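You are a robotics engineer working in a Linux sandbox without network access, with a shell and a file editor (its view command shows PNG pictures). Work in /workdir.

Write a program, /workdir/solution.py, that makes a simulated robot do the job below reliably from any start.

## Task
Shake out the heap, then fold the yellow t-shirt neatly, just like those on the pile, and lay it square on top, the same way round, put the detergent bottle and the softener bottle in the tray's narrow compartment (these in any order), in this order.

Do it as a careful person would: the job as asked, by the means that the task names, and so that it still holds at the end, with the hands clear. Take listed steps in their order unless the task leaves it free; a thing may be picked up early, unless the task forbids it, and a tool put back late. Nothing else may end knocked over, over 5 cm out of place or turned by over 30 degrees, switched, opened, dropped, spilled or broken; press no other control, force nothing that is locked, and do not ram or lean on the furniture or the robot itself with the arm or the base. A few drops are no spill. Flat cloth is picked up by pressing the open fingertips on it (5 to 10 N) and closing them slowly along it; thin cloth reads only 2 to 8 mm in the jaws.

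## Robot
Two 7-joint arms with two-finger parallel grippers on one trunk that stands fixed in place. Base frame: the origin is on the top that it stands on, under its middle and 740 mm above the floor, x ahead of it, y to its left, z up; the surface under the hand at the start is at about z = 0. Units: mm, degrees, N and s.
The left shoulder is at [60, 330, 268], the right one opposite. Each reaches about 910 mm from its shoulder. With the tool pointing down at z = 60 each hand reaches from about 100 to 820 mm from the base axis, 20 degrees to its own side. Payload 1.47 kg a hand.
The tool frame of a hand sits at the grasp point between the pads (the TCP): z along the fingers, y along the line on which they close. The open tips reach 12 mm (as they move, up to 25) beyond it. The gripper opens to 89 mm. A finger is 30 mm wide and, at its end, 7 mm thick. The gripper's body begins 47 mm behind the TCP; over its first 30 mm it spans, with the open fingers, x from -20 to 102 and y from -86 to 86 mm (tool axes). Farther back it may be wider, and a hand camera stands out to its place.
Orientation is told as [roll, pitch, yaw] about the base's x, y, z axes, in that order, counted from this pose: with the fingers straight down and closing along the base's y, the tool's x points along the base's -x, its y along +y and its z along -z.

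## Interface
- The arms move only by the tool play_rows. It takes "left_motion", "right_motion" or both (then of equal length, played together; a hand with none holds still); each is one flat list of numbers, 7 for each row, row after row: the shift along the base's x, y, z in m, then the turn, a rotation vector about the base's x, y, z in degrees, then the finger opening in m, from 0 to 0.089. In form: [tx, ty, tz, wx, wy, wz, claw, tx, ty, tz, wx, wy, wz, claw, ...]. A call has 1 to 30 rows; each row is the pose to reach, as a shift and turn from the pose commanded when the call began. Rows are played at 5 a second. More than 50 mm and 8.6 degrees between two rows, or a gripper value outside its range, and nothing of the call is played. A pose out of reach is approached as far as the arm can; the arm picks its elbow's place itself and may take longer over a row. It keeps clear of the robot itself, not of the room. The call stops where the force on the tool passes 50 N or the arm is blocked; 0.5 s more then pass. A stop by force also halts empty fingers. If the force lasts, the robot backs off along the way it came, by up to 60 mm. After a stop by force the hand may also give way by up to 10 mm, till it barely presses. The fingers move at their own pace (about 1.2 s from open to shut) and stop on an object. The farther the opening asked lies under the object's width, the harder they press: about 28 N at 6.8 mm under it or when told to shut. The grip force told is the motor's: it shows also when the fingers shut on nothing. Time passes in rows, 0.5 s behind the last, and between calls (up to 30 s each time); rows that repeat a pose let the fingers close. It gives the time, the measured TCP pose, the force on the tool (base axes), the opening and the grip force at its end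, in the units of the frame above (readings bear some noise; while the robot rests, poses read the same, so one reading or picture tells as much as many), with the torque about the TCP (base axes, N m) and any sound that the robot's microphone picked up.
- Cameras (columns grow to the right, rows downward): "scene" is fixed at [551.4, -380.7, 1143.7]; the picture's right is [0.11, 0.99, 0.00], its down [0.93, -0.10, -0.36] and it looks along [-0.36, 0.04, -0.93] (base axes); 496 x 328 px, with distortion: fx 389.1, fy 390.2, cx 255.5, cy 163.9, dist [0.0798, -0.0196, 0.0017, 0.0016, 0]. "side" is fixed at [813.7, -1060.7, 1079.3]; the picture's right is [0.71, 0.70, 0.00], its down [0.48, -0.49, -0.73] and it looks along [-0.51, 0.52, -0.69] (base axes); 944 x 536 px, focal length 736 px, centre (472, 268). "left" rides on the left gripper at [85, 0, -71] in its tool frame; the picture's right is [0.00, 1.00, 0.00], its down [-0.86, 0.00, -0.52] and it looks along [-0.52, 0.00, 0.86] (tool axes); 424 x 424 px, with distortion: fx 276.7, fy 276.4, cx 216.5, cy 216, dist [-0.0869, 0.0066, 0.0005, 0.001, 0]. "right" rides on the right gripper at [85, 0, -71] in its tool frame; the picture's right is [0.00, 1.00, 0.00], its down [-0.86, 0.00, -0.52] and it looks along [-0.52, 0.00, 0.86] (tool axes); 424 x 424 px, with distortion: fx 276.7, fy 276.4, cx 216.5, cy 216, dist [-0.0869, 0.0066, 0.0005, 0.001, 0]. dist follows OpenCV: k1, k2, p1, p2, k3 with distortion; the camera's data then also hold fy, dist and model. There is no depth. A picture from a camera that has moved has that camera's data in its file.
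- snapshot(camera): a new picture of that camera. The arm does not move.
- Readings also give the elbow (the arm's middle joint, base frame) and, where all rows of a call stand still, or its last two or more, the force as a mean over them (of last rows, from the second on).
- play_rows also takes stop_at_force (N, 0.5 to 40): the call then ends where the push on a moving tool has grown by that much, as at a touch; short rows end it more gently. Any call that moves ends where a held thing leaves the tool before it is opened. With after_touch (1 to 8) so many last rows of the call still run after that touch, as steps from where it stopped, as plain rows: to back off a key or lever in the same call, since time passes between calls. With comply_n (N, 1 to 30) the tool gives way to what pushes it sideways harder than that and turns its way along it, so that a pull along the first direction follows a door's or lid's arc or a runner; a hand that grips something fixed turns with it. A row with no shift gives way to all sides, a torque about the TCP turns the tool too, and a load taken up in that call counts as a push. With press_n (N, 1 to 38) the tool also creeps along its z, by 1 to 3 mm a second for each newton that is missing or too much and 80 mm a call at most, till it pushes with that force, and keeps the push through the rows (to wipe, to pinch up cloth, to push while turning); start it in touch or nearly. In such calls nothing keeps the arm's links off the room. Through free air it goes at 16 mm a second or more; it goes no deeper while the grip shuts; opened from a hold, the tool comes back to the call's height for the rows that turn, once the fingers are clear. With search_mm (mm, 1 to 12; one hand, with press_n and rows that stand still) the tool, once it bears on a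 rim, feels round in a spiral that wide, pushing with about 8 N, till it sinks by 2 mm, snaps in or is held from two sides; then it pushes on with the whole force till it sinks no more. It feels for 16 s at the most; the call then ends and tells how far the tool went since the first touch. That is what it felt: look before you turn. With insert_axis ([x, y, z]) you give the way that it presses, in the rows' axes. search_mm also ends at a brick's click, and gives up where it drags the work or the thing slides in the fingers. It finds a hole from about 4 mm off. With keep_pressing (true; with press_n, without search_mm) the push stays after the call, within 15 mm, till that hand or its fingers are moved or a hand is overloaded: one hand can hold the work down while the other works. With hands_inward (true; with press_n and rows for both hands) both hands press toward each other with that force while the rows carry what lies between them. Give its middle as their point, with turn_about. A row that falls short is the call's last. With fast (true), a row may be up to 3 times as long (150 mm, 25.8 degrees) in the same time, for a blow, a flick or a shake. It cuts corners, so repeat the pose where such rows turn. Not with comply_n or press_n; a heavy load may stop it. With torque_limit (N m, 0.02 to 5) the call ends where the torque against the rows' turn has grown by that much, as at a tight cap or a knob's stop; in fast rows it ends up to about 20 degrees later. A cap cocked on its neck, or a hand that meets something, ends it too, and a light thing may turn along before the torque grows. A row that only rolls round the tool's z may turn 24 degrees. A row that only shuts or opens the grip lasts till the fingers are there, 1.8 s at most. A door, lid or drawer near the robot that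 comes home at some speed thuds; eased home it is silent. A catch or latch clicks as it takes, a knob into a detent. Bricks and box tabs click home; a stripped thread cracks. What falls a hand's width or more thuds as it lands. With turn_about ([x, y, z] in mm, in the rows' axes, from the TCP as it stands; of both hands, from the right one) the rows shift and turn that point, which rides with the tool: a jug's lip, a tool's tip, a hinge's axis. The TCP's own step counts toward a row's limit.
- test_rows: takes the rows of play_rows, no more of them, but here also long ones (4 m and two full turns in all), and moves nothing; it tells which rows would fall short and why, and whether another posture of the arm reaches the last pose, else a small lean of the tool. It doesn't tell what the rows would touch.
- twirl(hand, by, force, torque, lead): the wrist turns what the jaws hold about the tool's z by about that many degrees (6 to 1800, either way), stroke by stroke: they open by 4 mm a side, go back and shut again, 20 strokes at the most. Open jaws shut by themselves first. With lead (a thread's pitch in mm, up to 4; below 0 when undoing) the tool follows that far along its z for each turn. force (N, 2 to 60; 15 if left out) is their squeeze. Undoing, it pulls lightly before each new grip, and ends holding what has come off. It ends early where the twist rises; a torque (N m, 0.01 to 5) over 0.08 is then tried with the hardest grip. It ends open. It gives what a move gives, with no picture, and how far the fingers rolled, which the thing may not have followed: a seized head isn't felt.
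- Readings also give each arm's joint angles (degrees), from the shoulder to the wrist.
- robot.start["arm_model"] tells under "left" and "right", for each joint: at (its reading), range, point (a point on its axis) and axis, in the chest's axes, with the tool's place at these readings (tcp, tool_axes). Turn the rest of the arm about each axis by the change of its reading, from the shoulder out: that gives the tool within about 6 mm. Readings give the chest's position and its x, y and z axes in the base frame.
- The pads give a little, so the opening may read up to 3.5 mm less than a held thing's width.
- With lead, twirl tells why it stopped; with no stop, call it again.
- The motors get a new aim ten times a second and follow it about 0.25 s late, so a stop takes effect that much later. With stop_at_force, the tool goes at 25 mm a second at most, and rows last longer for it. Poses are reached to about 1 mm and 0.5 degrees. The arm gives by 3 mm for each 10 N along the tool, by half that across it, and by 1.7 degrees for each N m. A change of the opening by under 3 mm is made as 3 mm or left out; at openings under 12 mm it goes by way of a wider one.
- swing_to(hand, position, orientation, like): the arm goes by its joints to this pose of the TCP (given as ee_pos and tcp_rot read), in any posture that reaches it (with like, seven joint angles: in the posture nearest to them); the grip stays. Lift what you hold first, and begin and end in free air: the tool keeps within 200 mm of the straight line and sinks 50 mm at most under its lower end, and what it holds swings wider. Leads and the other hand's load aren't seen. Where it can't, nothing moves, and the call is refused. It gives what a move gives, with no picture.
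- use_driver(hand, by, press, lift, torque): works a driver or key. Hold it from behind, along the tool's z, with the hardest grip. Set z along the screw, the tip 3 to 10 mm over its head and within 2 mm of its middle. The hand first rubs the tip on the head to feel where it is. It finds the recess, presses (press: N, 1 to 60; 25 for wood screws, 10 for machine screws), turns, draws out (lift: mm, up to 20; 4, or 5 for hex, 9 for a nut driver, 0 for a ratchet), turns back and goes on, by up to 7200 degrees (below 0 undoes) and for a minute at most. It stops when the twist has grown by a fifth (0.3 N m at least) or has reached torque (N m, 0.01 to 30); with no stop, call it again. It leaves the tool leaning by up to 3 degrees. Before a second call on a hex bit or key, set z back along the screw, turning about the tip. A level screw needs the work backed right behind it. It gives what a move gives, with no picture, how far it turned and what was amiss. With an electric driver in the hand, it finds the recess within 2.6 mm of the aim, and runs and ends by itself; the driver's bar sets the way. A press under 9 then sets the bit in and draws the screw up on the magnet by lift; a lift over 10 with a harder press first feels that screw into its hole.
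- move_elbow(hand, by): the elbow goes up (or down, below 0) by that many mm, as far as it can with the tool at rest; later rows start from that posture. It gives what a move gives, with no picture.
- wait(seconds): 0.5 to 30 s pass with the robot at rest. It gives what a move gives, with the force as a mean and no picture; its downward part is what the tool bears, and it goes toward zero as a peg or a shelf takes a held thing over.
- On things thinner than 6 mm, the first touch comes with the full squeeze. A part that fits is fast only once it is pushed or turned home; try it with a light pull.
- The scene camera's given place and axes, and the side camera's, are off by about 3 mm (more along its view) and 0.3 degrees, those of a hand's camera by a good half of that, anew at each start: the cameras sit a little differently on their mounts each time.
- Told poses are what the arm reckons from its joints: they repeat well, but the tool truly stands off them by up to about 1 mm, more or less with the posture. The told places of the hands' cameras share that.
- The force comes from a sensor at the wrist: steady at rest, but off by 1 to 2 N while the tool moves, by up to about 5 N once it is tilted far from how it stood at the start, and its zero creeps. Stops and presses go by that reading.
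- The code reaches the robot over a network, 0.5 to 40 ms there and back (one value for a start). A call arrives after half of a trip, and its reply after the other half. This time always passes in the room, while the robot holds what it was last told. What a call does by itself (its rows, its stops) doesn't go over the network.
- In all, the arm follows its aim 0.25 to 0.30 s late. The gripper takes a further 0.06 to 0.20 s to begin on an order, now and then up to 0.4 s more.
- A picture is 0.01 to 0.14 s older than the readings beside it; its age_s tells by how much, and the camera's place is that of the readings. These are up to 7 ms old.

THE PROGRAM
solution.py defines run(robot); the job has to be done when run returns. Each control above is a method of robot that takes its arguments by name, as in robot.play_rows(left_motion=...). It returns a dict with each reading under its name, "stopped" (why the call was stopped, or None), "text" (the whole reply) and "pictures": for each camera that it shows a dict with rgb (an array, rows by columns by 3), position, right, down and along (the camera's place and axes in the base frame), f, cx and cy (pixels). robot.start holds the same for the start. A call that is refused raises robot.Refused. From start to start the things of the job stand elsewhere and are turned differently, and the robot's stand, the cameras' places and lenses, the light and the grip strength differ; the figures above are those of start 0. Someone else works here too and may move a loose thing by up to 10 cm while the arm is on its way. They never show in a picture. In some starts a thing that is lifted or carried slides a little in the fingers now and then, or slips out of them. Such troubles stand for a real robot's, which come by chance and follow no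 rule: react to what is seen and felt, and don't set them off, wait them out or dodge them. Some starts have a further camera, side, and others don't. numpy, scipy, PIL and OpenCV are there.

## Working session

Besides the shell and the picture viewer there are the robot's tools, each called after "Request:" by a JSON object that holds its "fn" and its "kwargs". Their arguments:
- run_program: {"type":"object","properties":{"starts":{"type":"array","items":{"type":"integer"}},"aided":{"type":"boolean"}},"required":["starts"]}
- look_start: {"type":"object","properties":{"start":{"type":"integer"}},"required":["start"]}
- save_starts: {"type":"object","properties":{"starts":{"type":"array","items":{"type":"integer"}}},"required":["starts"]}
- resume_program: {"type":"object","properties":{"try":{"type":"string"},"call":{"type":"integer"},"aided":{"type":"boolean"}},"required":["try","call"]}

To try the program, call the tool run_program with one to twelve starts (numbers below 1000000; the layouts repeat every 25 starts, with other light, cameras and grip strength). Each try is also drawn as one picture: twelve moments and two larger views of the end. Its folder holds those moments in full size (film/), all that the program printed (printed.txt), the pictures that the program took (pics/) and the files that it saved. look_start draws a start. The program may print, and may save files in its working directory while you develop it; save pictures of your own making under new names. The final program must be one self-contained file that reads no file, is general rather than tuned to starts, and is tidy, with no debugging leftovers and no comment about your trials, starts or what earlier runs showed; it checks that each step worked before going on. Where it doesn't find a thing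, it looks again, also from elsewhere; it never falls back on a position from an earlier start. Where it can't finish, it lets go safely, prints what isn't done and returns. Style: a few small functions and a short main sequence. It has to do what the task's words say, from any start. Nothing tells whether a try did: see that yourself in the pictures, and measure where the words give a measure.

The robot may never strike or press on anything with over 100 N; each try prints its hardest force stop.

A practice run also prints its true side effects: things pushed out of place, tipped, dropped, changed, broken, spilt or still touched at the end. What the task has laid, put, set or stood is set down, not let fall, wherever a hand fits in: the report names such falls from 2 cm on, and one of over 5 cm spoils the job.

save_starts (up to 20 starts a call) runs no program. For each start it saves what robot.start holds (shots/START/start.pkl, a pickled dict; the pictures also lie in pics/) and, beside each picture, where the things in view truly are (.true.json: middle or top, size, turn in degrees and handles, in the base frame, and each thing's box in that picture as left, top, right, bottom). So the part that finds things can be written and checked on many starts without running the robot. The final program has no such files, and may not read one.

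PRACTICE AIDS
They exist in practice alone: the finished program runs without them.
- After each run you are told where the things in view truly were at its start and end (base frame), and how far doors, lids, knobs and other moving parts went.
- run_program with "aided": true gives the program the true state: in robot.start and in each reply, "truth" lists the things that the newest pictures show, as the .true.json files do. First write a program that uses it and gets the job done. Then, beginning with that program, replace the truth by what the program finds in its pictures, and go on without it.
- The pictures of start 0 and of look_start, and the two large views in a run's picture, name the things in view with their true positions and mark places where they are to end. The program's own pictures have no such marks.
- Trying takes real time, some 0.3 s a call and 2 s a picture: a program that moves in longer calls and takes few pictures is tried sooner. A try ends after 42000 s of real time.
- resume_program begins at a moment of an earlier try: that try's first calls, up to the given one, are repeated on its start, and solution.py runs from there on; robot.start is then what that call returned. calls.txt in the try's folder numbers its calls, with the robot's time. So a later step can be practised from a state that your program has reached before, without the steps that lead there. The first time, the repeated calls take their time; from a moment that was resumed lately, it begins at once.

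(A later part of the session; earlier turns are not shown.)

```bash
cd /workdir; ls; ls dev; wc -l dev/*.py; cat dev/main.py
```

```text
dev
pics
runs
shots
solution.py
start0
aview.py
bv.py
cam.py
col.py
dbg.py
e1.py
e2.py
e3.py
e4.py
e5.py
e6.py
e7.py
endv.py
fake.py
fake2.py
heap.py
hv.py
kin.py
lib0.py
lib1.py
lib2.py
main.py
mont.py
ov.py
ov0.png
ov1.png
ov2.png
pv.py
see1.py
see2.py
top.py
v.png
v1.png
    19 dev/aview.py
    22 dev/bv.py
    33 dev/cam.py
    15 dev/col.py
    28 dev/dbg.py
    17 dev/e1.py
    35 dev/e2.py
    46 dev/e3.py
    74 dev/e4.py
   186 dev/e5.py
   211 dev/e6.py
    35 dev/e7.py
    28 dev/endv.py
    53 dev/fake.py
    82 dev/fake2.py
    12 dev/heap.py
    17 dev/hv.py
    51 dev/kin.py
    87 dev/lib0.py
   131 dev/lib1.py
   182 dev/lib2.py
   654 dev/main.py
    28 dev/mont.py
    20 dev/ov.py
    18 dev/pv.py
    35 dev/see1.py
    82 dev/see2.py
    20 dev/top.py
  2221 total
"""Shakes out a t-shirt, folds it onto the pile in the tray and stands two bottles beside it.

Lengths are in mm, angles in degrees, places in the base frame. The shirt is stretched by its
cuffs, laid flat by its hem and halved. Then it is lifted by one side fold and rolled onto the
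pile, which makes the other side fold.
"""
import cv2
import numpy as np
from numpy.linalg import norm
from scipy import ndimage as ndi
from scipy.spatial.transform import Rotation as Rot

HANDS = ('left', 'right')
SHOULDER = {'left': np.array([60, 330, 268.0]), 'right': np.array([60, -330, 268.0])}
CAMERA = np.array([85, 0, -71.0])    # a hand's camera in its tool frame
FINGER = 25                          # nearly shut fingertips beyond the TCP
OPEN = 89
SLOW, BRISK, FAST = (45, 8), (70, 12), (100, 22)    # mm and degrees a row
UP, LEFT, LEVEL = np.array([0, 0, 1.0]), np.array([0, 1.0, 0]), np.zeros(3)
LEANS = np.array(sorted(range(-56, 70), key=abs))
LEAN_GRID = np.array(sorted(((x, y, 0) for x in range(-50, 51, 2) for y in range(-50, 51, 2)), key=norm))

SHIRT_WIDTH = 310
FOLDED_WIDTH, FOLDED_LENGTH, PILE_TOP = 189, 229, 46
TRAY_WIDTH, TRAY_RIM, TRAY_FLOOR, NARROW_MIDDLE = 240, 16, 4, 38
BOTTLE_WIDTH, BOTTLE_SHOULDER, BOTTLE_TOP, CAP_WIDTH = 48, 88, 127, 25
BOTTLES = {'softener bottle': ('pink', 'white'), 'detergent bottle': ('brown', 'orange')}    # body, cap


class Failed(Exception):
    """A step did not work out."""


def require(condition, problem):
    if not condition:
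        raise Failed(problem)


# ---------------------------------------------------------------- geometry

def vec(x, y, z=0):
    return np.array([x, y, z], float)


def flat(p):
    return vec(p[0], p[1])


def unit(v):
    return v / (norm(v, axis=-1, keepdims=True) + 1e-9)


def leftward(v):
    return np.cross(UP, v)


def heading(v):
    return np.degrees(np.arctan2(v[1], v[0]))


def toward(angle):
    return vec(np.cos(np.radians(angle)), np.sin(np.radians(angle)))


def wrap(angle):
    return (angle + 180) % 360 - 180


def tilt(lean):
    return Rot.from_rotvec([lean[1], -lean[0], 0], degrees=True)


def tool(yaw, lean):
    """Tool axes: the camera on the side `yaw`, the fingers leaning toward `lean` by its length."""
    return tilt(lean) * Rot.from_euler('xz', [180, yaw], degrees=True)


def wrist(hand, tip, lean):
    """The wrist's middle seen from the shoulder, and the tool's axis; for one lean or many."""
    size = norm(lean, axis=-1, keepdims=True) + 1e-9
    axis = np.cos(np.radians(size)) * UP - np.sin(np.radians(size)) * lean / size
    return tip + axis * (247 + FINGER) - SHOULDER[hand], axis


def comfortable(hand, tip, leans):
    """With which leans the arm gets there without swinging its elbow back toward the wall."""
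    upper_arm, forearm, wrist_offset = 298, 351, 76
    joint, axis = wrist(hand, tip, leans)
    out = unit(joint * (1, 1, 0))
    joint = joint - wrist_offset * unit(out - (out * axis).sum(1, keepdims=True) * axis)
    reach = norm(joint, axis=1)
    bend = np.arccos(np.clip((upper_arm ** 2 + reach ** 2 - forearm ** 2) / (2 * upper_arm * reach), -1, 1))
    rise = np.arctan2(joint[:, 2], (joint * out).sum(1)) + bend
    return (185 < reach) & (reach < 628) & (upper_arm * np.cos(rise) > -85)


def at(hand, tip, yaw=None, grip=None, lean=LEVEL):
    """A waypoint (fingertips, yaw, lean, opening), leaning as much more as the reach demands."""
    out = unit(flat(tip - SHOULDER[hand]))
    leans = lean + out * LEANS[:, None]
    return tip, heading(out) if yaw is None else yaw, leans[np.argmax(comfortable(hand, tip, leans))], grip


def crowded(tips):
    return len(tips) == 2 and norm(tips['left'] - tips['right']) < 190


def together(tips, yaws, grip):
    """Waypoints for one hand or both; hands that are close lean apart to keep the wrists clear."""
    leans = dict.fromkeys(tips, LEVEL)
    if crowded(tips):
        gap = flat(tips['left'] - tips['right'])
        apart = unit(gap) * np.clip((185 - norm(gap)) / 4, 0, 8)
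        choices = {'left': LEAN_GRID - apart, 'right': LEAN_GRID + apart}
        best = np.argmax(np.all([comfortable(hand, tips[hand], choices[hand]) for hand in HANDS], 0))
        leans = {hand: choices[hand][best] for hand in HANDS}
    return {hand: at(hand, tips[hand], yaws[hand], grip, leans[hand]) for hand in tips}


def jaws_along(hand, tip, direction):
    """The yaw nearest to the wrist's middle with which the jaws close along `direction`."""
    out = heading(tip - SHOULDER[hand])
    return out + (heading(direction) - out) % 180 - 90


def looking(eye, direction, down):
    """The waypoint that puts a hand's camera at `eye`, looking so many degrees down."""
    yaw, lean = direction + 180, toward(direction) * (59 - down)
    return eye + tool(yaw, lean).apply(FINGER * UP - CAMERA), yaw, lean, OPEN


MIDDLE_VIEW = looking(vec(560, -280, 565), 180, 63)
END_VIEW = looking(vec(480, -560, 480), 180, 72)
TRAY_VIEW = looking(vec(470, 155, 480), 180, 75)
LEFT_ASIDE = at('left', vec(370, 480, 330), grip=OPEN)


# ---------------------------------------------------------------- arms

class Arms:
    """Moves the hands through waypoints. None in a waypoint keeps the value before it."""

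    def __init__(self, robot):
        self.robot, self.state = robot, dict(robot.start)
        self.grip = dict.fromkeys(HANDS, OPEN)

    def read(self, hand, name):
        return np.array(self.state[f'{hand}_{name}'], float)

    def axes(self, hand):
        return Rot.from_euler('xyz', self.read(hand, 'tcp_rot'), degrees=True) * tool(180, LEVEL)

    def pose(self, hand):
        axes = self.axes(hand)
        z = axes.apply(UP)
        lean = unit(flat(z)) * np.degrees(np.arccos(min(-z[2], 1)))
        yaw = heading((tilt(lean).inv() * axes).apply([1, 0, 0]))
        return self.read(hand, 'ee_pos') + FINGER * z, yaw, lean, self.grip[hand]

    def tip(self, hand):
        return self.pose(hand)[0]

    def yaw(self, hand):
        return self.pose(hand)[1]

    def holds(self, hand):
        return self.read(hand, 'grip_width') > self.grip[hand] + 1.3

    def picture(self, camera, name=None):  # DBG
        reply = self.robot.snapshot(camera=camera)  # DBG
        dbg_picture(self, reply, camera, name)  # DBG
        return reply['pictures'][camera]  # DBG
    #REL def picture(self, camera):
    #REL     return self.robot.snapshot(camera=camera)['pictures'][camera]

    def call(self, control, **arguments):
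        try:
            reply = getattr(self.robot, control)(**arguments)
        except self.robot.Refused as refusal:
            raise Failed(refusal) from refusal
        self.state.update(reply)
        dbg_reply(self, reply)  # DBG
        return reply['stopped']

    def play(self, rows, **options):
        """Plays poses as rows. Tells whether a wanted touch ended them; any other stop fails."""
        for first in range(0, max(map(len, rows.values())), 30):
            motion = {}
            for hand, poses in rows.items():
                start, back = self.read(hand, 'ee_pos'), self.axes(hand).inv()
                numbers = []
                for tip, yaw, lean, self.grip[hand] in poses[first:first + 30]:
                    axes = tool(yaw, lean)
                    shift = tip - FINGER * axes.apply(UP) - start
                    numbers += [*shift / 1000, *(axes * back).as_rotvec(degrees=True), self.grip[hand] / 1000]
                motion[hand + '_motion'] = list(map(float, numbers))
            stopped = self.call('play_rows', **motion, **options)
            if stopped:
                require('stop_at_force' in options, stopped)
                return True
        return False

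    def move(self, pace, ways, **options):
        """Takes the hands through their lists of waypoints in step."""
        rows = {hand: [self.pose(hand)] for hand in ways}
        for k in range(max(map(len, ways.values()))):
            ends = {hand: [old if new is None else new for old, new in zip(rows[hand][-1], way[min(k, len(way) - 1)])]
                    for hand, way in ways.items()}
            least = max(norm(ends[hand][0] - rows[hand][-1][0]) for hand in ways) // pace[0]
            for count in range(max(int(least), 1), 200):
                legs = {hand: between(hand, rows[hand][-1], ends[hand], count) for hand in ways}
                if all(within(pace, a, b) for leg in legs.values() for a, b in zip(leg, leg[1:])):
                    break
            for hand in ways:
                rows[hand] += legs[hand][1:]
        return self.play({hand: poses[1:] for hand, poses in rows.items()}, fast=pace[0] > 50, **options)

    def unwind(self, hand):
        """Brings an arm whose upper arm has rolled far round back to its plain posture."""
        if abs(self.read(hand, 'joint angles')[2]) > TWISTED:
            self.call('swing_to', hand=hand, position=self.read(hand, 'ee_pos').tolist(),
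                      orientation=self.read(hand, 'tcp_rot').tolist(), like=[0, 0, 0, 90, 0, 90, 0])
            show(self, 'unwound')  # DBG


TWISTED = 50


def between(hand, start, end, count):
    """The start and `count` poses on to the end; the wrist never rolls through its joint's limit."""
    side = [heading(wrist(hand, pose[0], pose[2])[0]) for pose in (start, end)]
    roll = wrap(side[1] - side[0]) + wrap(end[1] - side[1]) - wrap(start[1] - side[0])
    return [start] + [at(hand, start[0] + t * (end[0] - start[0]), start[1] + t * roll, end[3],
                         start[2] + t * (end[2] - start[2])) for t in np.arange(1, count + 1) / count]


def within(pace, start, end):
    a, b = tool(*start[1:3]), tool(*end[1:3])
    step = end[0] - start[0] - FINGER * (b.apply(UP) - a.apply(UP))
    return norm(step) <= pace[0] and np.degrees((b * a.inv()).magnitude()) <= pace[1]


class Pair:
    """Both hands, holding one cloth, moved by the point midway between them."""

    def __init__(self, arms, span=None):
        gap = flat(arms.tip('left') - arms.tip('right'))
        self.arms, self.span, self.turn = arms, span or norm(gap), heading(gap)
        self.middle = (arms.tip('left') + arms.tip('right')) / 2
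        self.yaws = {hand: arms.yaw(hand) - self.turn for hand in HANDS}

    def move(self, pace, middles, turn=None):
        by = 0 if turn is None else wrap(turn - self.turn) / len(middles)
        steps = []
        for self.middle in middles:
            self.turn += by
            half = toward(self.turn) * self.span / 2
            steps.append(together({'left': self.middle + half, 'right': self.middle - half},
                                  {hand: self.turn + self.yaws[hand] for hand in HANDS}, 0))
        self.arms.move(pace, {hand: [step[hand] for step in steps] for hand in HANDS})
        require(all(map(self.arms.holds, HANDS)), 'the shirt left a hand')

    def stretch(self):
        for _ in range(7):
            pull = (self.arms.read('right', 'ft_force') - self.arms.read('left', 'ft_force')) @ toward(self.turn) / 2
            log('span', self.span, pull)  # DBG
            if pull > 1.5:
                break
            self.span += 30 if pull < 0.6 else 15
            self.move(SLOW, [self.middle])
        self.span -= 10


# ---------------------------------------------------------------- seeing

CELL = 2.0
GRID = np.stack(np.meshgrid(np.arange(-260, 720, CELL), np.arange(-860, 460, CELL), [0.0], indexing='ij'), -1)[:, :, 0]
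WORK_AREA = GRID[..., 1] < -12
TRAY_AREA = abs(GRID[..., 1] - 160) < 220


def project(picture, points):
    axes = np.array([picture['right'], picture['down'], picture['along']])
    local = (points - np.array(picture['position'])) @ axes.T
    depth = np.where(local[..., 2] > 1, local[..., 2], np.nan)
    x, y = local[..., 0] / depth, local[..., 1] / depth
    k1, k2, p1, p2, k3 = picture.get('dist', np.zeros(5))
    r2 = np.where(x * x + y * y < 2.2, x * x + y * y, np.nan)
    gain = 1 + r2 * (k1 + r2 * (k2 + r2 * k3))
    u = picture['f'] * (x * gain + 2 * p1 * x * y + p2 * (r2 + 2 * x * x)) + picture['cx']
    v = picture.get('fy', picture['f']) * (y * gain + p1 * (r2 + 2 * y * y) + 2 * p2 * x * y) + picture['cy']
    return np.nan_to_num(np.stack([u, v], -1), nan=-99).astype(np.float32)


def from_above(picture, height):
    """The picture's colours on the grid, taken to lie at that height; black where unseen."""
    pixels = project(picture, GRID + height * UP)
    rgb = cv2.remap(picture['rgb'], pixels[..., 0], pixels[..., 1], cv2.INTER_LINEAR)
    return cv2.GaussianBlur(rgb.astype(np.float32), (0, 0), 0.7)


def yellow(rgb):
    r, g, b = np.moveaxis(rgb, -1, 0)
    return (b + 2 < 0.29 * (r + g)) & (g > 0.58 * r) & (r > g)


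def wooden(rgb):
    r, g, b = np.moveaxis(rgb + 3, -1, 0)
    return (r > 1.25 * b) & (g > 0.55 * r) & (r > 1.05 * g)


def bottle_colours(rgb):
    """Masks of the bottles' colours, judged against the table top to cancel the light's tint."""
    table = np.median(rgb[WORK_AREA & (abs(GRID[..., 0] - 330) < 200) & (rgb[..., 1] > 30)], 0)
    r, g, b = np.moveaxis(np.log((rgb + 4) / (table + 4)), -1, 0)
    red, blue = r - g, b - g
    return {'white': (abs(red - 0.19) < 0.12) & (abs(blue - 0.05) < 0.12) & (g > -0.8),
            'pink': (red > 0.31) & (blue > 0.1),
            'orange': (red > 0.22) & (blue < -0.17) & (g > -0.7),
            'brown': (red > 0.25) & (blue < 0.1) & (g <= -0.7),
            'any': (red > 0.08) & (g > -2.6)}


def largest(mask):
    labels, _ = ndi.label(ndi.binary_opening(mask))
    return ndi.binary_fill_holes(labels == 1 + np.argmax(np.bincount(labels.ravel(), minlength=2)[1:]))


def area(mask):
    return mask.sum() * CELL ** 2


def edges(points, direction, trim=0.15):
    """The median near and far edges of a cloth along `direction`."""
    require(len(points) > 100, 'an edge of the shirt is missing')
    along, lane = points @ direction, (points @ leftward(direction) // 6).astype(int)
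    lanes = np.unique(lane)
    lanes = lanes[int(trim * len(lanes)):len(lanes) - int(trim * len(lanes))]
    return np.median(ndi.minimum(along, lane, lanes)), np.median(ndi.maximum(along, lane, lanes))


def match(mask, depth, angles, size):
    """Fits an edge pattern to the mask's outline and gives (score, origin, direction).
< truncated lines 413-434 >
...oss: np.where(along < length, np.minimum(along, width / 2 - abs(across)), np.nan)


def collar_end(along, across):
    outline = np.interp(abs(across), [0, 35, 48, 54, 62, 135], [16, 12, 0, 0, 12, 43])
    return np.where(abs(across) < 95, along - outline, np.nan)


class Shirt:
    """The yellow cloth in a picture: its outline, its points and the print on its chest."""

    def __init__(self, picture, height=3, region=WORK_AREA):
        cloth = yellow(from_above(picture, height)) & region
        self.mask = largest(cloth)
        self.points = GRID[self.mask]
        self.chest = largest(self.mask & ~cloth)
        self.face_up = area(self.chest) > 1000

    def tip(self, side):
        """The corner that sticks out most toward that side, and the way in from it."""
        points = self.points[norm(self.points - flat(SHOULDER['right']), axis=1) > 215]
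        require(len(points) > 500, 'the shirt is not to be seen')
        offsets = points - points.mean(0)
        out = norm(offsets, axis=1) + offsets @ side
        tip = points[out > out.max() - 2.5].mean(0)
        return tip, unit(points[norm(points - tip, axis=1) < 22].mean(0) - tip)

    def middle(self, origin, direction, distance):
        """The middle and the width of the cloth that far from the origin."""
        line, across = origin + direction * distance, leftward(direction)
        near, far = edges(self.points[abs((self.points - line) @ direction) < 20], across)
        return line + across * ((near + far) / 2 - line @ across), far - near

    def collar(self):
        """The middle between the collar's tips and the direction from there down the front."""
        score, collar, down = match(self.mask, collar_end, range(-30, 31, 2), 120)
        log('collar', score, collar, heading(down), area(self.chest), self.face_up and (GRID[self.chest].mean(0) - collar))  # DBG
        require(score > 0.8 and self.face_up, 'the collar and the print do not show')
        return collar, down


def find_tray(picture):
    """The middle of the narrow compartment and the tray's direction from there; None if unseen."""
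    tray = largest(wooden(from_above(picture, TRAY_RIM)) & TRAY_AREA)
    score, end, along = match(tray, square_end(TRAY_WIDTH, 110), np.arange(-35, 36), 180)
    log('tray', score, end + along * NARROW_MIDDLE, heading(along))  # DBG
    return (end + along * NARROW_MIDDLE, along) if score > 0.75 else None


def find_pile(picture):
    """The middle of the pile and the direction from its collar to its fold; None if unseen."""
    tray, pile = find_tray(picture), Shirt(picture, PILE_TOP - 8, TRAY_AREA)
    if tray is None or not 0.7 < area(pile.mask) / (FOLDED_WIDTH * FOLDED_LENGTH) < 1.2:
        return None
    down = tray[1]
    along, across = edges(pile.points, down, 0.25)[1] - FOLDED_LENGTH / 2, np.mean(edges(pile.points, leftward(down), 0.25))
    return down * along + leftward(down) * across, down


def share(mask, width):
    """How much of a disc of that width, round each cell, the mask fills."""
    reach = np.arange(-15, 16) * CELL
    disc = np.clip((width / 2 - np.hypot(*np.meshgrid(reach, reach))) / CELL + 0.5, 0, 1)
    return cv2.filter2D(mask.astype(np.float32), -1, disc / disc.sum())


def find_standing(picture, name, region):
    """The foot of that bottle, by its cap above its shoulder; None if it is not seen standing."""
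    body, cap = BOTTLES[name]
    top, shoulder = (bottle_colours(from_above(picture, height)) for height in (BOTTLE_TOP, BOTTLE_SHOULDER))
    fits = [share(top[cap], CAP_WIDTH), share(shoulder[body] | shoulder[cap], BOTTLE_WIDTH),
            np.minimum(share(shoulder[body], BOTTLE_WIDTH) / 0.4, 1)]
    score = np.prod(fits, 0) * region
    log('standing', name, score.max(), GRID[score >= 0.99 * score.max()].mean(0))  # DBG
    return GRID[score > 0.99 * score.max()].mean(0) if score.max() > 0.55 else None


# ---------------------------------------------------------------- handling cloth

def pinch(arms, grips, opening):
    """Presses the open fingertips on the cloth at each hand's (point, yaw) and shuts them."""
    tips, yaws = ({hand: grip[i] for hand, grip in grips.items()} for i in (0, 1))
    ways = {hand: [pose] for hand, pose in together({h: tips[h] + 80 * UP for h in tips}, yaws, opening).items()}
    if crowded(tips):
        ways['left'].insert(0, at('left', tips['left'] + vec(40, 150, 140), yaws['left'], opening))
    arms.move(FAST, ways)
    poses = together(tips, yaws, opening)
    for force in (7, 9, 10):
        arms.move(SLOW, {hand: [(tip + UP * hover(yaw, lean, opening), yaw, lean, opening)]
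                         for hand, (tip, yaw, lean, _) in poses.items()})
        widths = [*range(opening, 12, -8), 0]
        arms.play({hand: [(*arms.pose(hand)[:3], width) for width in widths] for hand in poses}, press_n=force)
        show(arms, 'pinched')  # DBG
        poses = {hand: pose for hand, pose in poses.items() if not arms.holds(hand)}
        if not poses:
            return
        opening += 8
        arms.move(SLOW, {hand: [(None, None, None, opening), (arms.tip(hand) + 25 * UP, None, None, None)] for hand in poses})
    raise Failed('the fingers do not catch the cloth')


def hover(yaw, lean, opening):
    """How high the fingertips' middle is when their lowest corner is just clear of the cloth."""
    x, y = tool(yaw, lean).apply(np.eye(3)[:2])
    return 3 + 15 * abs(x[2]) + (opening / 2 + 7) * abs(y[2])


def shake(arms, hands, by, times):
    poses = {hand: arms.pose(hand) for hand in hands}
    arms.play({hand: [(tip - drop * UP, *rest) for drop in (by, 0) * times] for hand, (tip, *rest) in poses.items()}, fast=True)


def let_go(arms, hands, away=vec(0, 0, 100), opening=30):
    arms.move(SLOW, {hand: [(None, None, None, opening)] for hand in hands})
    tips, yaws = {hand: arms.tip(hand) + away for hand in hands}, {hand: arms.yaw(hand) for hand in hands}
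    ways = {hand: [(arms.tip(hand) + 35 * UP, None, None, None), pose] for hand, pose in together(tips, yaws, opening).items()}
    if crowded(tips):
        ways['left'].append(at('left', tips['left'] + vec(0, 150, 60), yaws['left']))
    arms.move(BRISK, ways)


def put_down(arms):
    """After a mishap: lowers any held cloth onto the free part of the table and lets go."""
    hands = [hand for hand in HANDS if arms.grip[hand] < OPEN]
    if any(map(arms.holds, hands)):
        middle = np.mean([arms.tip(hand) for hand in hands], 0)
        ways = [together({hand: arms.tip(hand) - middle + goal for hand in hands}, {hand: arms.yaw(hand) for hand in hands}, None)
                for goal in (middle + 40 * UP, vec(400, -250, middle[2] + 40), vec(380, -250, 40))]
        arms.move(SLOW, {hand: [way[hand] for way in ways] for hand in hands})
    if hands:
        let_go(arms, hands)


# ---------------------------------------------------------------- the shirt

def survey(arms, view=MIDDLE_VIEW, name=None):
    """Takes both hands up out of the way and gives the right hand's picture."""
    arms.move(FAST, {'left': [TRAY_VIEW], 'right': [view]})
    arms.unwind('right')
    return arms.picture('right', name)


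def look_at_tray(arms, find):
    """What `find` makes of the left hand's picture of the tray, looking from elsewhere if need be."""
    for shift in (vec(0, 0), vec(-60, 60, 30), vec(40, -50, 30)):
        if norm(arms.tip('left') - TRAY_VIEW[0] - shift) > 30:
            arms.move(FAST, {'left': [(TRAY_VIEW[0] + shift, *TRAY_VIEW[1:])]})
        found = find(arms.picture('left', 'tray'))
        if found is not None:
            return found
    raise Failed('the tray or its pile is not to be seen')


def take_a_corner(arms, first_try):
    """The right hand pinches a corner of the shirt, however it lies."""
    views = [Shirt(survey(arms, view, 'find'), 20) for view in (END_VIEW, MIDDLE_VIEW)]
    points = GRID[views[0].mask | views[1].mask]
    if len(points) < 2000:
        require(not first_try, 'the shirt is not to be seen')
        stack = Shirt(arms.picture('left'), PILE_TOP, TRAY_AREA).points
        require(len(stack), 'the shirt is not to be seen')
        arms.move(FAST, {'left': [LEFT_ASIDE]})
        return pinch(arms, {'right': (stack.mean(0) + vec(0, -40, PILE_TOP + 16), 0)}, 34)
    # Changing sides turns over a shirt that lies on its face.
    side = -LEFT if first_try or views[1].face_up else LEFT
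    eye = vec(points[:, 0].mean() + 80, points[np.argmax(points @ side), 1], 380)
    arms.move(FAST, {'left': [LEFT_ASIDE if side[1] > 0 else TRAY_VIEW],
                     'right': [vec_way(eye), looking(eye, heading(side) + 180 + 30 * -side[1], 70)]})
    tip, inward = Shirt(arms.picture('right', 'heap')).tip(0.6 * side)
    pinch(arms, {'right': (tip + 7 * inward, jaws_along('right', tip, inward))}, 30)


def round_base(start, end, radius, height):
    """A point on the way from start to end that keeps the right hand off its own base."""
    base = flat(SHOULDER['right'])
    return base + radius * unit(unit(flat(start) - base) + unit(flat(end) - base)) + height * UP


def shake_out(arms):
    """Shakes the shirt by the held corner, takes the corner farthest from it, and lays it stretched."""
    top, corner = vec(400, -330, 625), arms.tip('right')
    arms.move(BRISK, {'right': [(corner + vec(60, 0, 300), None, None, 0), at('right', round_base(corner, top, 330, 590)), at('right', top, 0)]})
    shake(arms, ['right'], 90, 2)
    trail = [vec(360, -90, 565), vec(360, -90, 475), vec(360, -260, 235), vec(360, -540, 65)]
    arms.move(BRISK, {'right': [at('right', point, 20) for point in trail], 'left': [at('left', vec(340, 220, 420), -50, OPEN)]})
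    require(arms.holds('right'), 'the shirt left the hand')
    arms.move(FAST, {'left': [looking(vec(350, -130, 420), 110, 100)]})
    tip, inward = Shirt(arms.picture('left', 'drag')).tip(4 * LEFT)
    span = norm(flat(tip - arms.tip('right'))) - 35
    require(span > 200, 'the shirt does not unfold')
    pinch(arms, {'left': (tip + 16 * inward, jaws_along('left', tip, inward))}, 34)
    pair = Pair(arms, span)
    pair.move(BRISK, [vec(430, -270, 395)], 90)
    pair.stretch()
    pair.move(BRISK, [vec(x, -280, z) for x, z in ((510, 395), (510, 315), (400, 145), (215, 12))])
    let_go(arms, HANDS, vec(60, 0, 110))


def lay_flat(arms):
    """Lifts the shirt by its hem, shakes it and lays it flat with the collar toward the robot."""
    shirt = Shirt(survey(arms, name='A'))
    score, hem, up = match(shirt.mask, square_end(SHIRT_WIDTH, 130), range(150, 211, 2), 215)
    log('hem', score, hem, heading(up))  # DBG
    require(score > 0.78, 'the hem does not show')
    hem = shirt.middle(hem, up, 35)[0] - 23 * up
    half = leftward(up) * 112
    pinch(arms, {'left': (hem - half, heading(up) - 90), 'right': (hem + half, heading(up) + 90)}, 30)
    pair, start = Pair(arms), vec(190, -255)
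    pair.move(BRISK, [(flat(pair.middle) + vec(260, -255)) / 2 + 270 * UP, vec(260, -255, 510)], 90)
    shake(arms, HANDS, 55, 2)
    pair.move(SLOW, [start + 470 * UP])
    show(arms, 'hem up'); side(arms, 'hem_side')  # DBG
    pair.move((55, 12), [start + vec(x, 0, z) for x, z in ((0, 445), (60, 400), (170, 305), (305, 170), (445, 20))])
    show(arms, 'laid B')  # DBG
    let_go(arms, HANDS, vec(-20, 0, 130))


def halve(arms):
    """Lifts the flat shirt across its middle and lays it down with the hem under the collar."""
    shirt = Shirt(survey(arms, name='B'))
    middle, width = shirt.middle(*shirt.collar(), FOLDED_LENGTH - 9)
    log('halve', middle, width)  # DBG
    require(abs(width - SHIRT_WIDTH) < 35, 'the shirt does not lie flat')
    across = leftward(unit(middle - shirt.collar()[0]))
    half, yaw = across * (width / 2 - 32), heading(across) - 180
    pinch(arms, {'left': (middle + half, yaw), 'right': (middle - half, yaw)}, 34)
    pair = Pair(arms)
    pair.move(BRISK, [flat(pair.middle) + 140 * UP, vec(250, -240, 290)], 90)
    shake(arms, HANDS, 30, 1)
    side(arms, 'hang_side')  # DBG
    pair.move(SLOW, [vec(x, -240, z) for x, z in ((225, 250), (290, 200), (385, 100), (490, 14))])
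    let_go(arms, HANDS)


def stack(arms, pile):
    """Lifts the halved shirt by its left side fold and rolls it onto the pile."""
    shirt = Shirt(survey(arms, name='C'))
    pile[:] = look_at_tray(arms, find_pile)
    collar, down = shirt.collar()
    down = unit(shirt.middle(collar, down, FOLDED_LENGTH - 25)[0] - collar)
    fold = collar + leftward(down) * (FOLDED_WIDTH / 2 - 2)
    length = edges(shirt.points[abs((shirt.points - fold) @ leftward(down)) < 30], down)[1] - collar @ down
    log('stack', collar, heading(down), length, 'pile', pile[0], heading(pile[1]))  # DBG
    require(abs(length - FOLDED_LENGTH) < 18, 'the shirt is not folded in half')
    near, far, opening = 46, length - 17, 52
    pinch(arms, {'left': (fold + near * down + 3 * UP, heading(down)), 'right': (fold + far * down + 3 * UP, heading(down))}, opening)
    centre, along = pile
    goal, left = centre + along * ((near + far - length) / 2 - 5) + PILE_TOP * UP, leftward(along)
    pair = Pair(arms)
    pair.move(SLOW, [flat(pair.middle) + vec(0, 70, 150), flat(pair.middle) + vec(0, 170, 400)])
    pair.move(BRISK, [(pair.middle + goal + 380 * UP) / 2, goal + 140 * left + 385 * UP], heading(along) + 180)
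    shake(arms, HANDS, 20, 1)
    show(arms, 'over'); side(arms, 'over_side')  # DBG
    pair.move(SLOW, [goal + left * y + UP * z for y, z in ((135, 355), (70, 310), (-30, 235), (-130, 160), (-186, 130))])
    side(arms, 'C_side')  # DBG
    back = (-140, 175), (-70, 178), (-10, 110), (20, 55), ((FOLDED_WIDTH - opening) / 2, 24)
    pair.move(SLOW, [goal + left * y + UP * z for y, z in back])
    let_go(arms, HANDS, 120 * UP, 40)


def check_stack(arms, pile):
    """Makes sure that the shirt lies square on the pile with its collar on top."""
    survey(arms)
    shirt = Shirt(arms.picture('left', 'end'), PILE_TOP + 12, TRAY_AREA)
    side(arms, 'end_side')  # DBG
    centre, down = pile
    offsets = (shirt.points - centre) @ np.transpose([down, leftward(down)])
    beyond = np.array([-offsets.min(0), offsets.max(0)]) - (FOLDED_LENGTH / 2, FOLDED_WIDTH / 2)
    log('CHECK beyond', beyond.ravel(), 'print', shirt.face_up and (GRID[shirt.chest].mean(0) - centre) @ np.transpose([down, leftward(down)]), area(shirt.chest))  # DBG
    require(beyond.max() < 28 and shirt.face_up, 'the shirt does not lie square on the pile')


def fold_shirt(arms):
    for attempt in range(ATTEMPTS):
        try:
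            pile = []
            take_a_corner(arms, attempt == 0)
            shake_out(arms)
            lay_flat(arms)
            halve(arms)
            stack(arms, pile)
            return check_stack(arms, pile)
        except Failed as problem:
            print('Starting the shirt again:', problem)
            log('FAILED', problem); show(arms, 'failed')  # DBG
            put_down(arms)
    raise Failed('the shirt could not be folded neatly')


ATTEMPTS = 2
```

```bash
cd /workdir; sed -n 318,350p dev/main.py; cat dev/dbg.py; cat dev/e7.py; cat dev/bv.py; cat dev/fake2.py; cat dev/kin.py
```

```text
            'pink': (red > 0.31) & (blue > 0.1),
            'orange': (red > 0.22) & (blue < -0.17) & (g > -0.7),
            'brown': (red > 0.25) & (blue < 0.1) & (g <= -0.7),
            'any': (red > 0.08) & (g > -2.6)}


def largest(mask):
    labels, _ = ndi.label(ndi.binary_opening(mask))
    return ndi.binary_fill_holes(labels == 1 + np.argmax(np.bincount(labels.ravel(), minlength=2)[1:]))


def area(mask):
    return mask.sum() * CELL ** 2


def edges(points, direction, trim=0.15):
    """The median near and far edges of a cloth along `direction`."""
    require(len(points) > 100, 'an edge of the shirt is missing')
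    along, lane = points @ direction, (points @ leftward(direction) // 6).astype(int)
    lanes = np.unique(lane)
    lanes = lanes[int(trim * len(lanes)):len(lanes) - int(trim * len(lanes))]
    return np.median(ndi.minimum(along, lane, lanes)), np.median(ndi.maximum(along, lane, lanes))


def match(mask, depth, angles, size):
    """Fits an edge pattern to the mask's outline and gives (score, origin, direction).

    depth(along, across) is how far a point lies inside the pattern, NaN where it has no say.
    """
    best = -1, LEVEL, LEVEL
    if not mask.any():
        return best
import pickle, time
np.set_printoptions(precision=1, suppress=True, linewidth=200)
LOG = open('log.txt', 'w'); T0 = time.time(); NCALL = [0]
def log(*a): print(*[round(float(x), 2) if isinstance(x, (float, np.floating)) else x for x in a], file=LOG, flush=True)
def dbg_reply(arms, rep):
    NCALL[0] += 1
    if rep.get('stopped'): log('STOP', NCALL[0], rep['stopped']); show(arms, 'stop')
    for l in rep['text'].split('\n'):
        if not l.startswith(('left', 'right', 'time', 'chest', 'stops so far', 'hardest press', 'stopped')): log('TEXT', l)
def show(arms, tag=''):
    log('TIME', tag, arms.state['time'], round(time.time() - T0), 'call', NCALL[0])
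    for h in HANDS:
        p = arms.pose(h)
        log('  ', h[0], p[0].round(), round(p[1]), p[2][:2].round(), 'F', arms.read(h, 'ft_force'), 'w', arms.read(h, 'grip_width'), 'q', arms.read(h, 'joint angles').round().astype(int))
def dbg_picture(arms, rep, camera, name):
    NCALL[0] += 1
    for t in rep.get('truth') or []:
        if t['name'] == 'yellow t-shirt':
            log('TRUTH', name, np.array(t['own_corners'] + [t['neck']]).astype(int).tolist(), {k: v for k, v in t.items() if k not in ('name', 'corners', 'own_corners', 'neck', 'box', 'centre')})
    if name: pickle.dump((rep['pictures'][camera], rep.get('truth')), open(name + '.pkl', 'wb'))
def side(arms, name):
    if 'side' in arms.robot.start['pictures']: arms.picture('side', name)
def truth(robot, name):
    return max([t for t in robot.start['truth'] if t['name'] == name], key=lambda t: t.get('centre', [0, 0, 0])[2])
STARTS = {(-52,-624):0,(-12,-678):1,(-25,-558):2,(37,-564):3,(72,-638):4,(66,-649):5,(44,-648):6,(91,-563):7,(52,-559):8,(-62,-656):9,(-60,-575):10,(-34,-647):11,(67,-582):12,(64,-555):13,(50,-668):14,(-14,-550):15,(104,-542):16,(-13,-577):17,(-50,-646):18,(48,-555):19,(121,-663):20,(1,-673):21,(-52,-649):22,(39,-615):23,(145,-657):24}
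def which(robot):
    c = truth(robot, 'yellow t-shirt')['centre']
    return STARTS[min(STARTS, key=lambda k: np.hypot(k[0] - c[0], k[1] - c[1]))]

TRAY_VIEW = looking(vec(470, 155, 480), 180, 75)
def latest(arms, name, camera, tag):
    rep = arms.robot.snapshot(camera=camera); pickle.dump((rep['pictures'][camera], rep.get('truth')), open(tag + '.pkl', 'wb'))
    T = [t for t in rep['truth'] if t['name'] == name]
    log('seen', tag, T and {k: T[0].get(k) for k in ('centre', 'top', 'tilt', 'yaw')})
    return T[0] if T else None
def run(robot):
    arms = Arms(robot)
    try:
        arms.move(FAST, {'left': [TRAY_VIEW], 'right': [at('right', vec(330, -620, 400), -20, 89), looking(vec(480, -560, 480), 180, 72)]})
        arms.picture('left', 'pile'); arms.picture('right', 'bottles'); arms.picture('scene', 'scene'); show(arms, 'view')
        box = truth(robot, "tray's narrow compartment"); g = toward(box['yaw'] % 180 - 90); n = np.cross(UP, g)
        arms.move(FAST, {'left': [at('left', vec(370, 480, 330), 20, 89)]})
        for i, (name, s) in enumerate([('softener bottle', 42), ('detergent bottle', -58)]):
            p = flat(latest(arms, name, 'right', f'far{i}')['centre']); yaw = [180, 0][i]
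            for j in range(3):
                arms.move(FAST, {'right': [at('right', p + 165 * UP, yaw, 89)]})
                q = flat(latest(arms, name, 'right', f'near{i}{j}')['centre'])
                if norm(q - p) < 4: break
                p = q
            arms.move(SLOW, {'right': [at('right', p + 110 * UP, yaw, 89), at('right', p + 68 * UP, yaw, 89)]}); latest(arms, name, 'right', f'low{i}')
            arms.play({'right': [(*arms.pose('right')[:3], w) for w in (56, 40, 40)]}); show(arms, 'grip'); latest(arms, name, 'right', f'grip{i}')
            z = 68 + 35; slot = flat(box['top']) + n * s - 3 * g; gate = slot - n * (150 + s)
            arms.move(SLOW, {'right': [at('right', p + z * UP, yaw, 40)]}); show(arms, 'lifted'); latest(arms, name, 'right', f'lift{i}')
            stop = arms.move(SLOW, {'right': [at('right', q + z * UP, y, 40) for q, y in [(p + vec(0, 90), yaw), (vec(340, -330), heading(g)), (gate, heading(g)), (slot, heading(g))]]})
            show(arms, 'carried'); latest(arms, name, 'right', f'carried{i}')
            if stop: break
            arms.move((10, 8), {'right': [at('right', slot + 60 * UP, heading(g), 40)]}, stop_at_force=3); show(arms, 'down')
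            arms.play({'right': [(*arms.pose('right')[:3], w) for w in (60, 80)]})
            arms.move(SLOW, {'right': [at('right', slot + 190 * UP, heading(g), 80)]}); latest(arms, name, 'right', f'put{i}')
            arms.move(FAST, {'right': [at('right', vec(400, -100, 330), 0, 89), looking(vec(480, -560, 480), 180, 72)]})
        arms.move(FAST, {'left': [TRAY_VIEW]}); arms.picture('left', 'end'); show(arms, 'end')
    except Exception:
        import traceback; log(traceback.format_exc())
import sys,glob,time
from cam import *
g={'log':lambda *a:LOG.append(a)}; LOG=[]; exec(open('main.py').read(),g); globals().update({k:v for k,v in g.items() if k not in('project',)})
np.set_printoptions(precision=1,suppress=True,linewidth=220)
import collections; R=collections.defaultdict(list)
for s in range(25,37):
    for f in ('bottles','far1','near00','near10','put0','put1','end','scene'):
        try: p,tr=L(f'/workdir/runs/010_start{s}/{f}.pkl')
        except: continue
        T={t['name']:t for t in tr}
        for n in BOTTLES:
          for reg,rn in ((WORK_AREA,'work'),(TRAY_AREA,'tray')):
            if n not in T: continue
            c=flat(T[n]['centre']); present=(c[1]<-12)==(rn=='work')
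            try: find_standing(p,n,reg)
            except Exception as e: print(s,f,e); continue
            sc,q=LOG[-1][2:4]
            R[f,n[:4],rn,present].append((sc,*(q-c)[:2]))
for k,v in R.items():
    v=np.array(v)
    if k[3]: print(k,'score %.2f..%.2f'%(v[:,0].min(),v[:,0].max()),'mean',v[:,1:].mean(0),'max',abs(v[:,1:]).max(0))
    elif v[:,0].max()>0.2: print(k,'FALSE max %.2f'%v[:,0].max())
"""Kinematics-only stand-in: row limits, reach, elbow, arm-arm clearance."""
import sys, os, pickle, json, numpy as np, cv2
sys.path.insert(0,'/workdir/dev')
import kin, cam
from scipy.spatial.transform import Rotation as Rot
class Refused(Exception): pass
def spheres(h,q,w):
    p,R,P,A=kin.fk(h,q); S=[]
    def seg(a,b,r,tag,n=5):
        for t in np.linspace(0,1,n): S.append((*(a+(b-a)*t),r,tag))
    sh=np.r_[kin.BASE[h],268]; j6=p-247*R[:,2]
    seg(sh*[1,1,0],sh*[1,1,.6],50,0); seg(sh,sh,72,1,1); seg(sh,P[3],55,2,6)
    a5=A[4]*np.sign(A[4]@(j6-P[3])); w5=P[4]+a5*((j6-P[4])@a5)
    seg(P[3],w5-a5*250,55,3,3); seg(w5-a5*250,w5,46,4,7); seg(w5,j6,52,5,3); seg(j6,p-130*R[:,2],42,6,4)
    for y in (-22,22): seg(p+R@[0,y,-130],p+R@[0,y,-85],34,7,2)
    for y in (-1,1): seg(p+R@[0,y*(32+w*.35),-65],p+R@[0,y*(w/2+2),12],16,8,4)
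    seg(p+R@[92,0,-83],p+R@[50,0,-100],27,9,3)
    return np.array(S)
class Fake:
    Refused=Refused
    def __init__(s,k):
        s.start=cam.start(k); s.start['truth']=list(cam.things(k).values()); s.t=0; s.n=0
        s.q={h:np.array(s.start[h+'_joint angles']) for h in ('left','right')}
        s.w={h:89. for h in s.q}; s.pose={h:kin.fk(h,s.q[h])[:2] for h in s.q}
    def read(s):
        d={'time':round(s.t,1),'stopped':None,'text':'time','pictures':{}}
        for h in s.q:
            p,R=s.pose[h]
            d.update({h+'_ee_pos':p.round(1).tolist(),h+'_tcp_rot':Rot.from_matrix(R@kin.R0.T).as_euler('xyz',degrees=True).round(1).tolist(),h+'_ft_force':[0,(2 if h=='right' else -2),0],h+'_grip_width':max(s.w[h],5),h+'_finger_force':0,h+'_joint angles':s.q[h].round(1).tolist()})
        return d
    def snapshot(s,camera):
        s.n+=1; d=s.read(); d['pictures']={camera:s.start['pictures'][camera]}; d['truth']=s.start['truth']; return d
    def wait(s,seconds): s.t+=seconds; return s.read()
    def play_rows(s,left_motion=None,right_motion=None,fast=False,**kw):
        s.n+=1; k=3 if fast else 1; M={h:np.array(m).reshape(-1,7) for h,m in (('left',left_motion),('right',right_motion)) if m is not None}
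        P0=dict(s.pose); msg={}; n=len(next(iter(M.values()))); assert n<=30 and all(len(m)==n for m in M.values()); worst=12
        for i in range(n):
            for h,m in M.items():
                r=m[i]; p=P0[h][0]+r[:3]*1000; R=Rot.from_rotvec(r[3:6],degrees=True).as_matrix()@P0[h][1]; pp,RR=s.pose[h]
                a=np.degrees(Rot.from_matrix(R@RR.T).magnitude())
                if np.linalg.norm(p-pp)>50*k or a>8.6*k: msg[h,'row']=(i,np.linalg.norm(p-pp),a)
                s.q[h],e,ea,P=kin.ik(h,p,R,s.q[h],it=10); s.pose[h]=(p,R); s.w[h]=r[6]*1000
                if e>4 or ea>2: msg[h,'short']=(i,p.round(),round(e),round(ea),s.q[h].round())
                if P[3][0]<-48 and P[3][0]<msg.get((h,'elbow'),(0,0,[0]))[2][0]: msg[h,'elbow']=(i,p.round(),P[3].round(),s.q[h].round())
                if abs(s.q[h][6])>165 or s.q[h][3]>176 or abs(s.q[h][4])>120: msg[h,'limit']=(i,p.round(),s.q[h].round())
            a,b=[spheres(h,s.q[h],s.w[h]) for h in s.q]
            D=np.linalg.norm(a[:,None,:3]-b[None,:,:3],axis=2)-a[:,None,3]-b[None,:,3]; u,v=np.unravel_index(D.argmin(),D.shape)
            if D.min()<worst+13: 
                if 'near' not in msg or D.min()<msg['near'][1]: msg['near']=(i,round(D.min()),'parts',a[u,4],b[v,4],s.pose['left'][0].round(),s.pose['right'][0].round())
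        f=sys._getframe(1); tr=[]
        while f and f.f_code.co_name!='run': tr.append(f'{f.f_code.co_name}:{f.f_lineno}'); f=f.f_back
        for a,b in msg.items(): print('call',s.n,tr[-1],a,*b)
        s.t+=n*.2+.5+(4 if 'press_n' in kw else 0)
        return s.read()
def poly(g,pts,o,a):
    c,s=np.cos(np.radians(a)),np.sin(np.radians(a)); P=np.array(pts,float)@np.array([[c,s],[-s,c]])+o
    m=np.zeros(g['GRID'].shape[:2],np.uint8); cv2.fillPoly(m,[((P-g['GRID'][0,0,:2])/2)[:,::-1].round().astype(np.int32)],1); return m>0
HALF=[(16,0),(12,35),(0,50),(12,62),(43,135),(110,245),(200,200),(175,157),(435,157)]
SHIRT=HALF+[(a,-s) for a,s in HALF[::-1]]
if __name__=='__main__':
    os.makedirs('/tmp/f',exist_ok=True); os.chdir('/tmp/f'); np.set_printoptions(suppress=True,linewidth=200)
    g={}; exec(open('/workdir/solution.py').read(),g)
    old=g["Arms"].picture; oldin=g.get("shirt_in")
    def picture(s,c,name=None):
        p=old(s,c,name)
        if name=='heap': return cam.L(f'/workdir/runs/00{6 if k<12 else 7}_start{k}/heap.pkl')[0]
        if name=='drag': return cam.L('/workdir/runs/007_start13/drag.pkl')[0]
        return dict(p,name=name)
    def shirt_in(p,*a,**kw):
        n=p.get('name')
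        if n=='A': return poly(g,[(0,-155),(0,155),(-300,155),(-300,-155)],(485,-275),0)
        if n=='B': return poly(g,SHIRT,(280,-185),-20) if k%3==1 else poly(g,SHIRT,(215,-260),0)
        if n=='C' and k%3==2: return poly(g,np.minimum(SHIRT,(225,999)),(295,-240),0)
        if n=='C': return poly(g,[(a,max(s,-94)) for a,s in SHIRT],(432,-580),94)
        if n=='D': return poly(g,[(a,np.clip(s,-94,94)) for a,s in SHIRT],*(((453,-478),110) if k%3==1 else ((432,-580),94)))
        if n=='E': return poly(g,[(a,np.clip(s,-94,94)) for a,s in np.minimum(SHIRT,(229,999))],(415,-355),94)
        return oldin(p,*a,**kw)
    g['Arms'].picture=picture; g['shirt_in']=shirt_in
    for k in map(int,sys.argv[1:]):
        f=Fake(k); print('start',k); g['run'](f); print('  time',round(f.t),'calls',f.n)
        t=open('log.txt').read()
        if 'Traceback' in t: print(t[t.index('Traceback'):][:1500]); break
import pickle, numpy as np
from scipy.spatial.transform import Rotation as Rot
_d=pickle.load(open('/workdir/shots/0/start.pkl','rb'))
M=_d['arm_model']; CH=np.array([0,0,268.])
R0=np.diag([-1.,1,-1])
def rpy(r=0,p=0,y=0): return Rot.from_euler('xyz',[r,p,y],degrees=True).as_matrix()@R0
def rod(a,t):
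    K=np.array([[0,-a[2],a[1]],[a[2],0,-a[0]],[-a[1],a[0],0]]); return np.eye(3)+np.sin(t)*K+(1-np.cos(t))*K@K
def fk(h,q):
    m=M[h]; R=np.eye(3); t=np.zeros(3); P=[];A=[]
    for i in range(7):
        a=np.array(m['axis'][i]); a/=np.linalg.norm(a); p=np.array(m['point'][i])
        P.append(R@p+t+CH); A.append(R@a)
        Ri=rod(a,np.radians(q[i]-m['at'][i])); t=t+R@(p-Ri@p); R=R@Ri
    return R@np.array(m['tcp'])+t+CH, R@np.array(m['tool_axes']).T, np.array(P), np.array(A)
def ik(h,p,R,q0,it=60):
    q=np.array(q0,float); lo,hi=np.array(M[h]['range']).T
    for _ in range(it):
        pp,RR,P,A=fk(h,q)
        e=np.r_[(p-pp)/300,Rot.from_matrix(R@RR.T).as_rotvec()]
        J=np.vstack([np.cross(A,pp-P).T/300,A.T])
        Ji=J.T@np.linalg.inv(J@J.T+1e-4*np.eye(6))
        n=np.zeros(7); n[2]=-0.05*np.radians(q[2])
        dq=Ji@e+(np.eye(7)-Ji@J)@n
        dq*=min(1,0.2/np.abs(dq).max())
        q=np.clip(q+np.degrees(dq),lo,hi)
    pp,RR,P,A=fk(h,q)
    return q,np.linalg.norm(pp-p),np.degrees(Rot.from_matrix(R@RR.T).magnitude()),P
BASE={'left':np.array([60,330.]),'right':np.array([60,-330.])}
def solve(h,p,R):
    p=np.array(p,float); w=p-247*R[:,2]; az=np.degrees(np.arctan2(*(w[:2]-BASE[h])[::-1]))
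    best=None
    for q7 in (0,120,-120):
        r=ik(h,p,R,[az*(-1 if h=='left' else 1),0,0,90,0,60,q7])
        if best is None or r[1]+r[2]<best[1]+best[2]-0.5: best=r
    return best
def show(h,p,R):
    q,e,a,P=solve(h,p,R); print(h,np.round(p),'q',q.round(),'err',round(e),round(a),'elbow',P[3].round(),'wrist',P[5].round())
if __name__=='__main__':
    np.set_printoptions(suppress=True,linewidth=200)
    show('right',[350,-300,680],rpy(0,60,180))
    show('right',[380,-200,700],rpy(0,70,200))
    show('right',[380,-200,720],rpy(0,90,200))
    show('right',[350,-250,650],rpy(0,30,200))
    show('right',[350,-250,620],rpy(0,0,200))
    show('left',[350,-100,100],rpy(0,90,120))
    show('left',[300,100,350],rpy(0,100,100))
    show('left',[300,-450,20],rpy(0,35,107))
    show('left',[500,-400,20],rpy(0,45,120))
    show('right',[170,-330,20],rpy(0,-35,180))
    show('right',[200,-200,20],rpy(0,-10,225))
```

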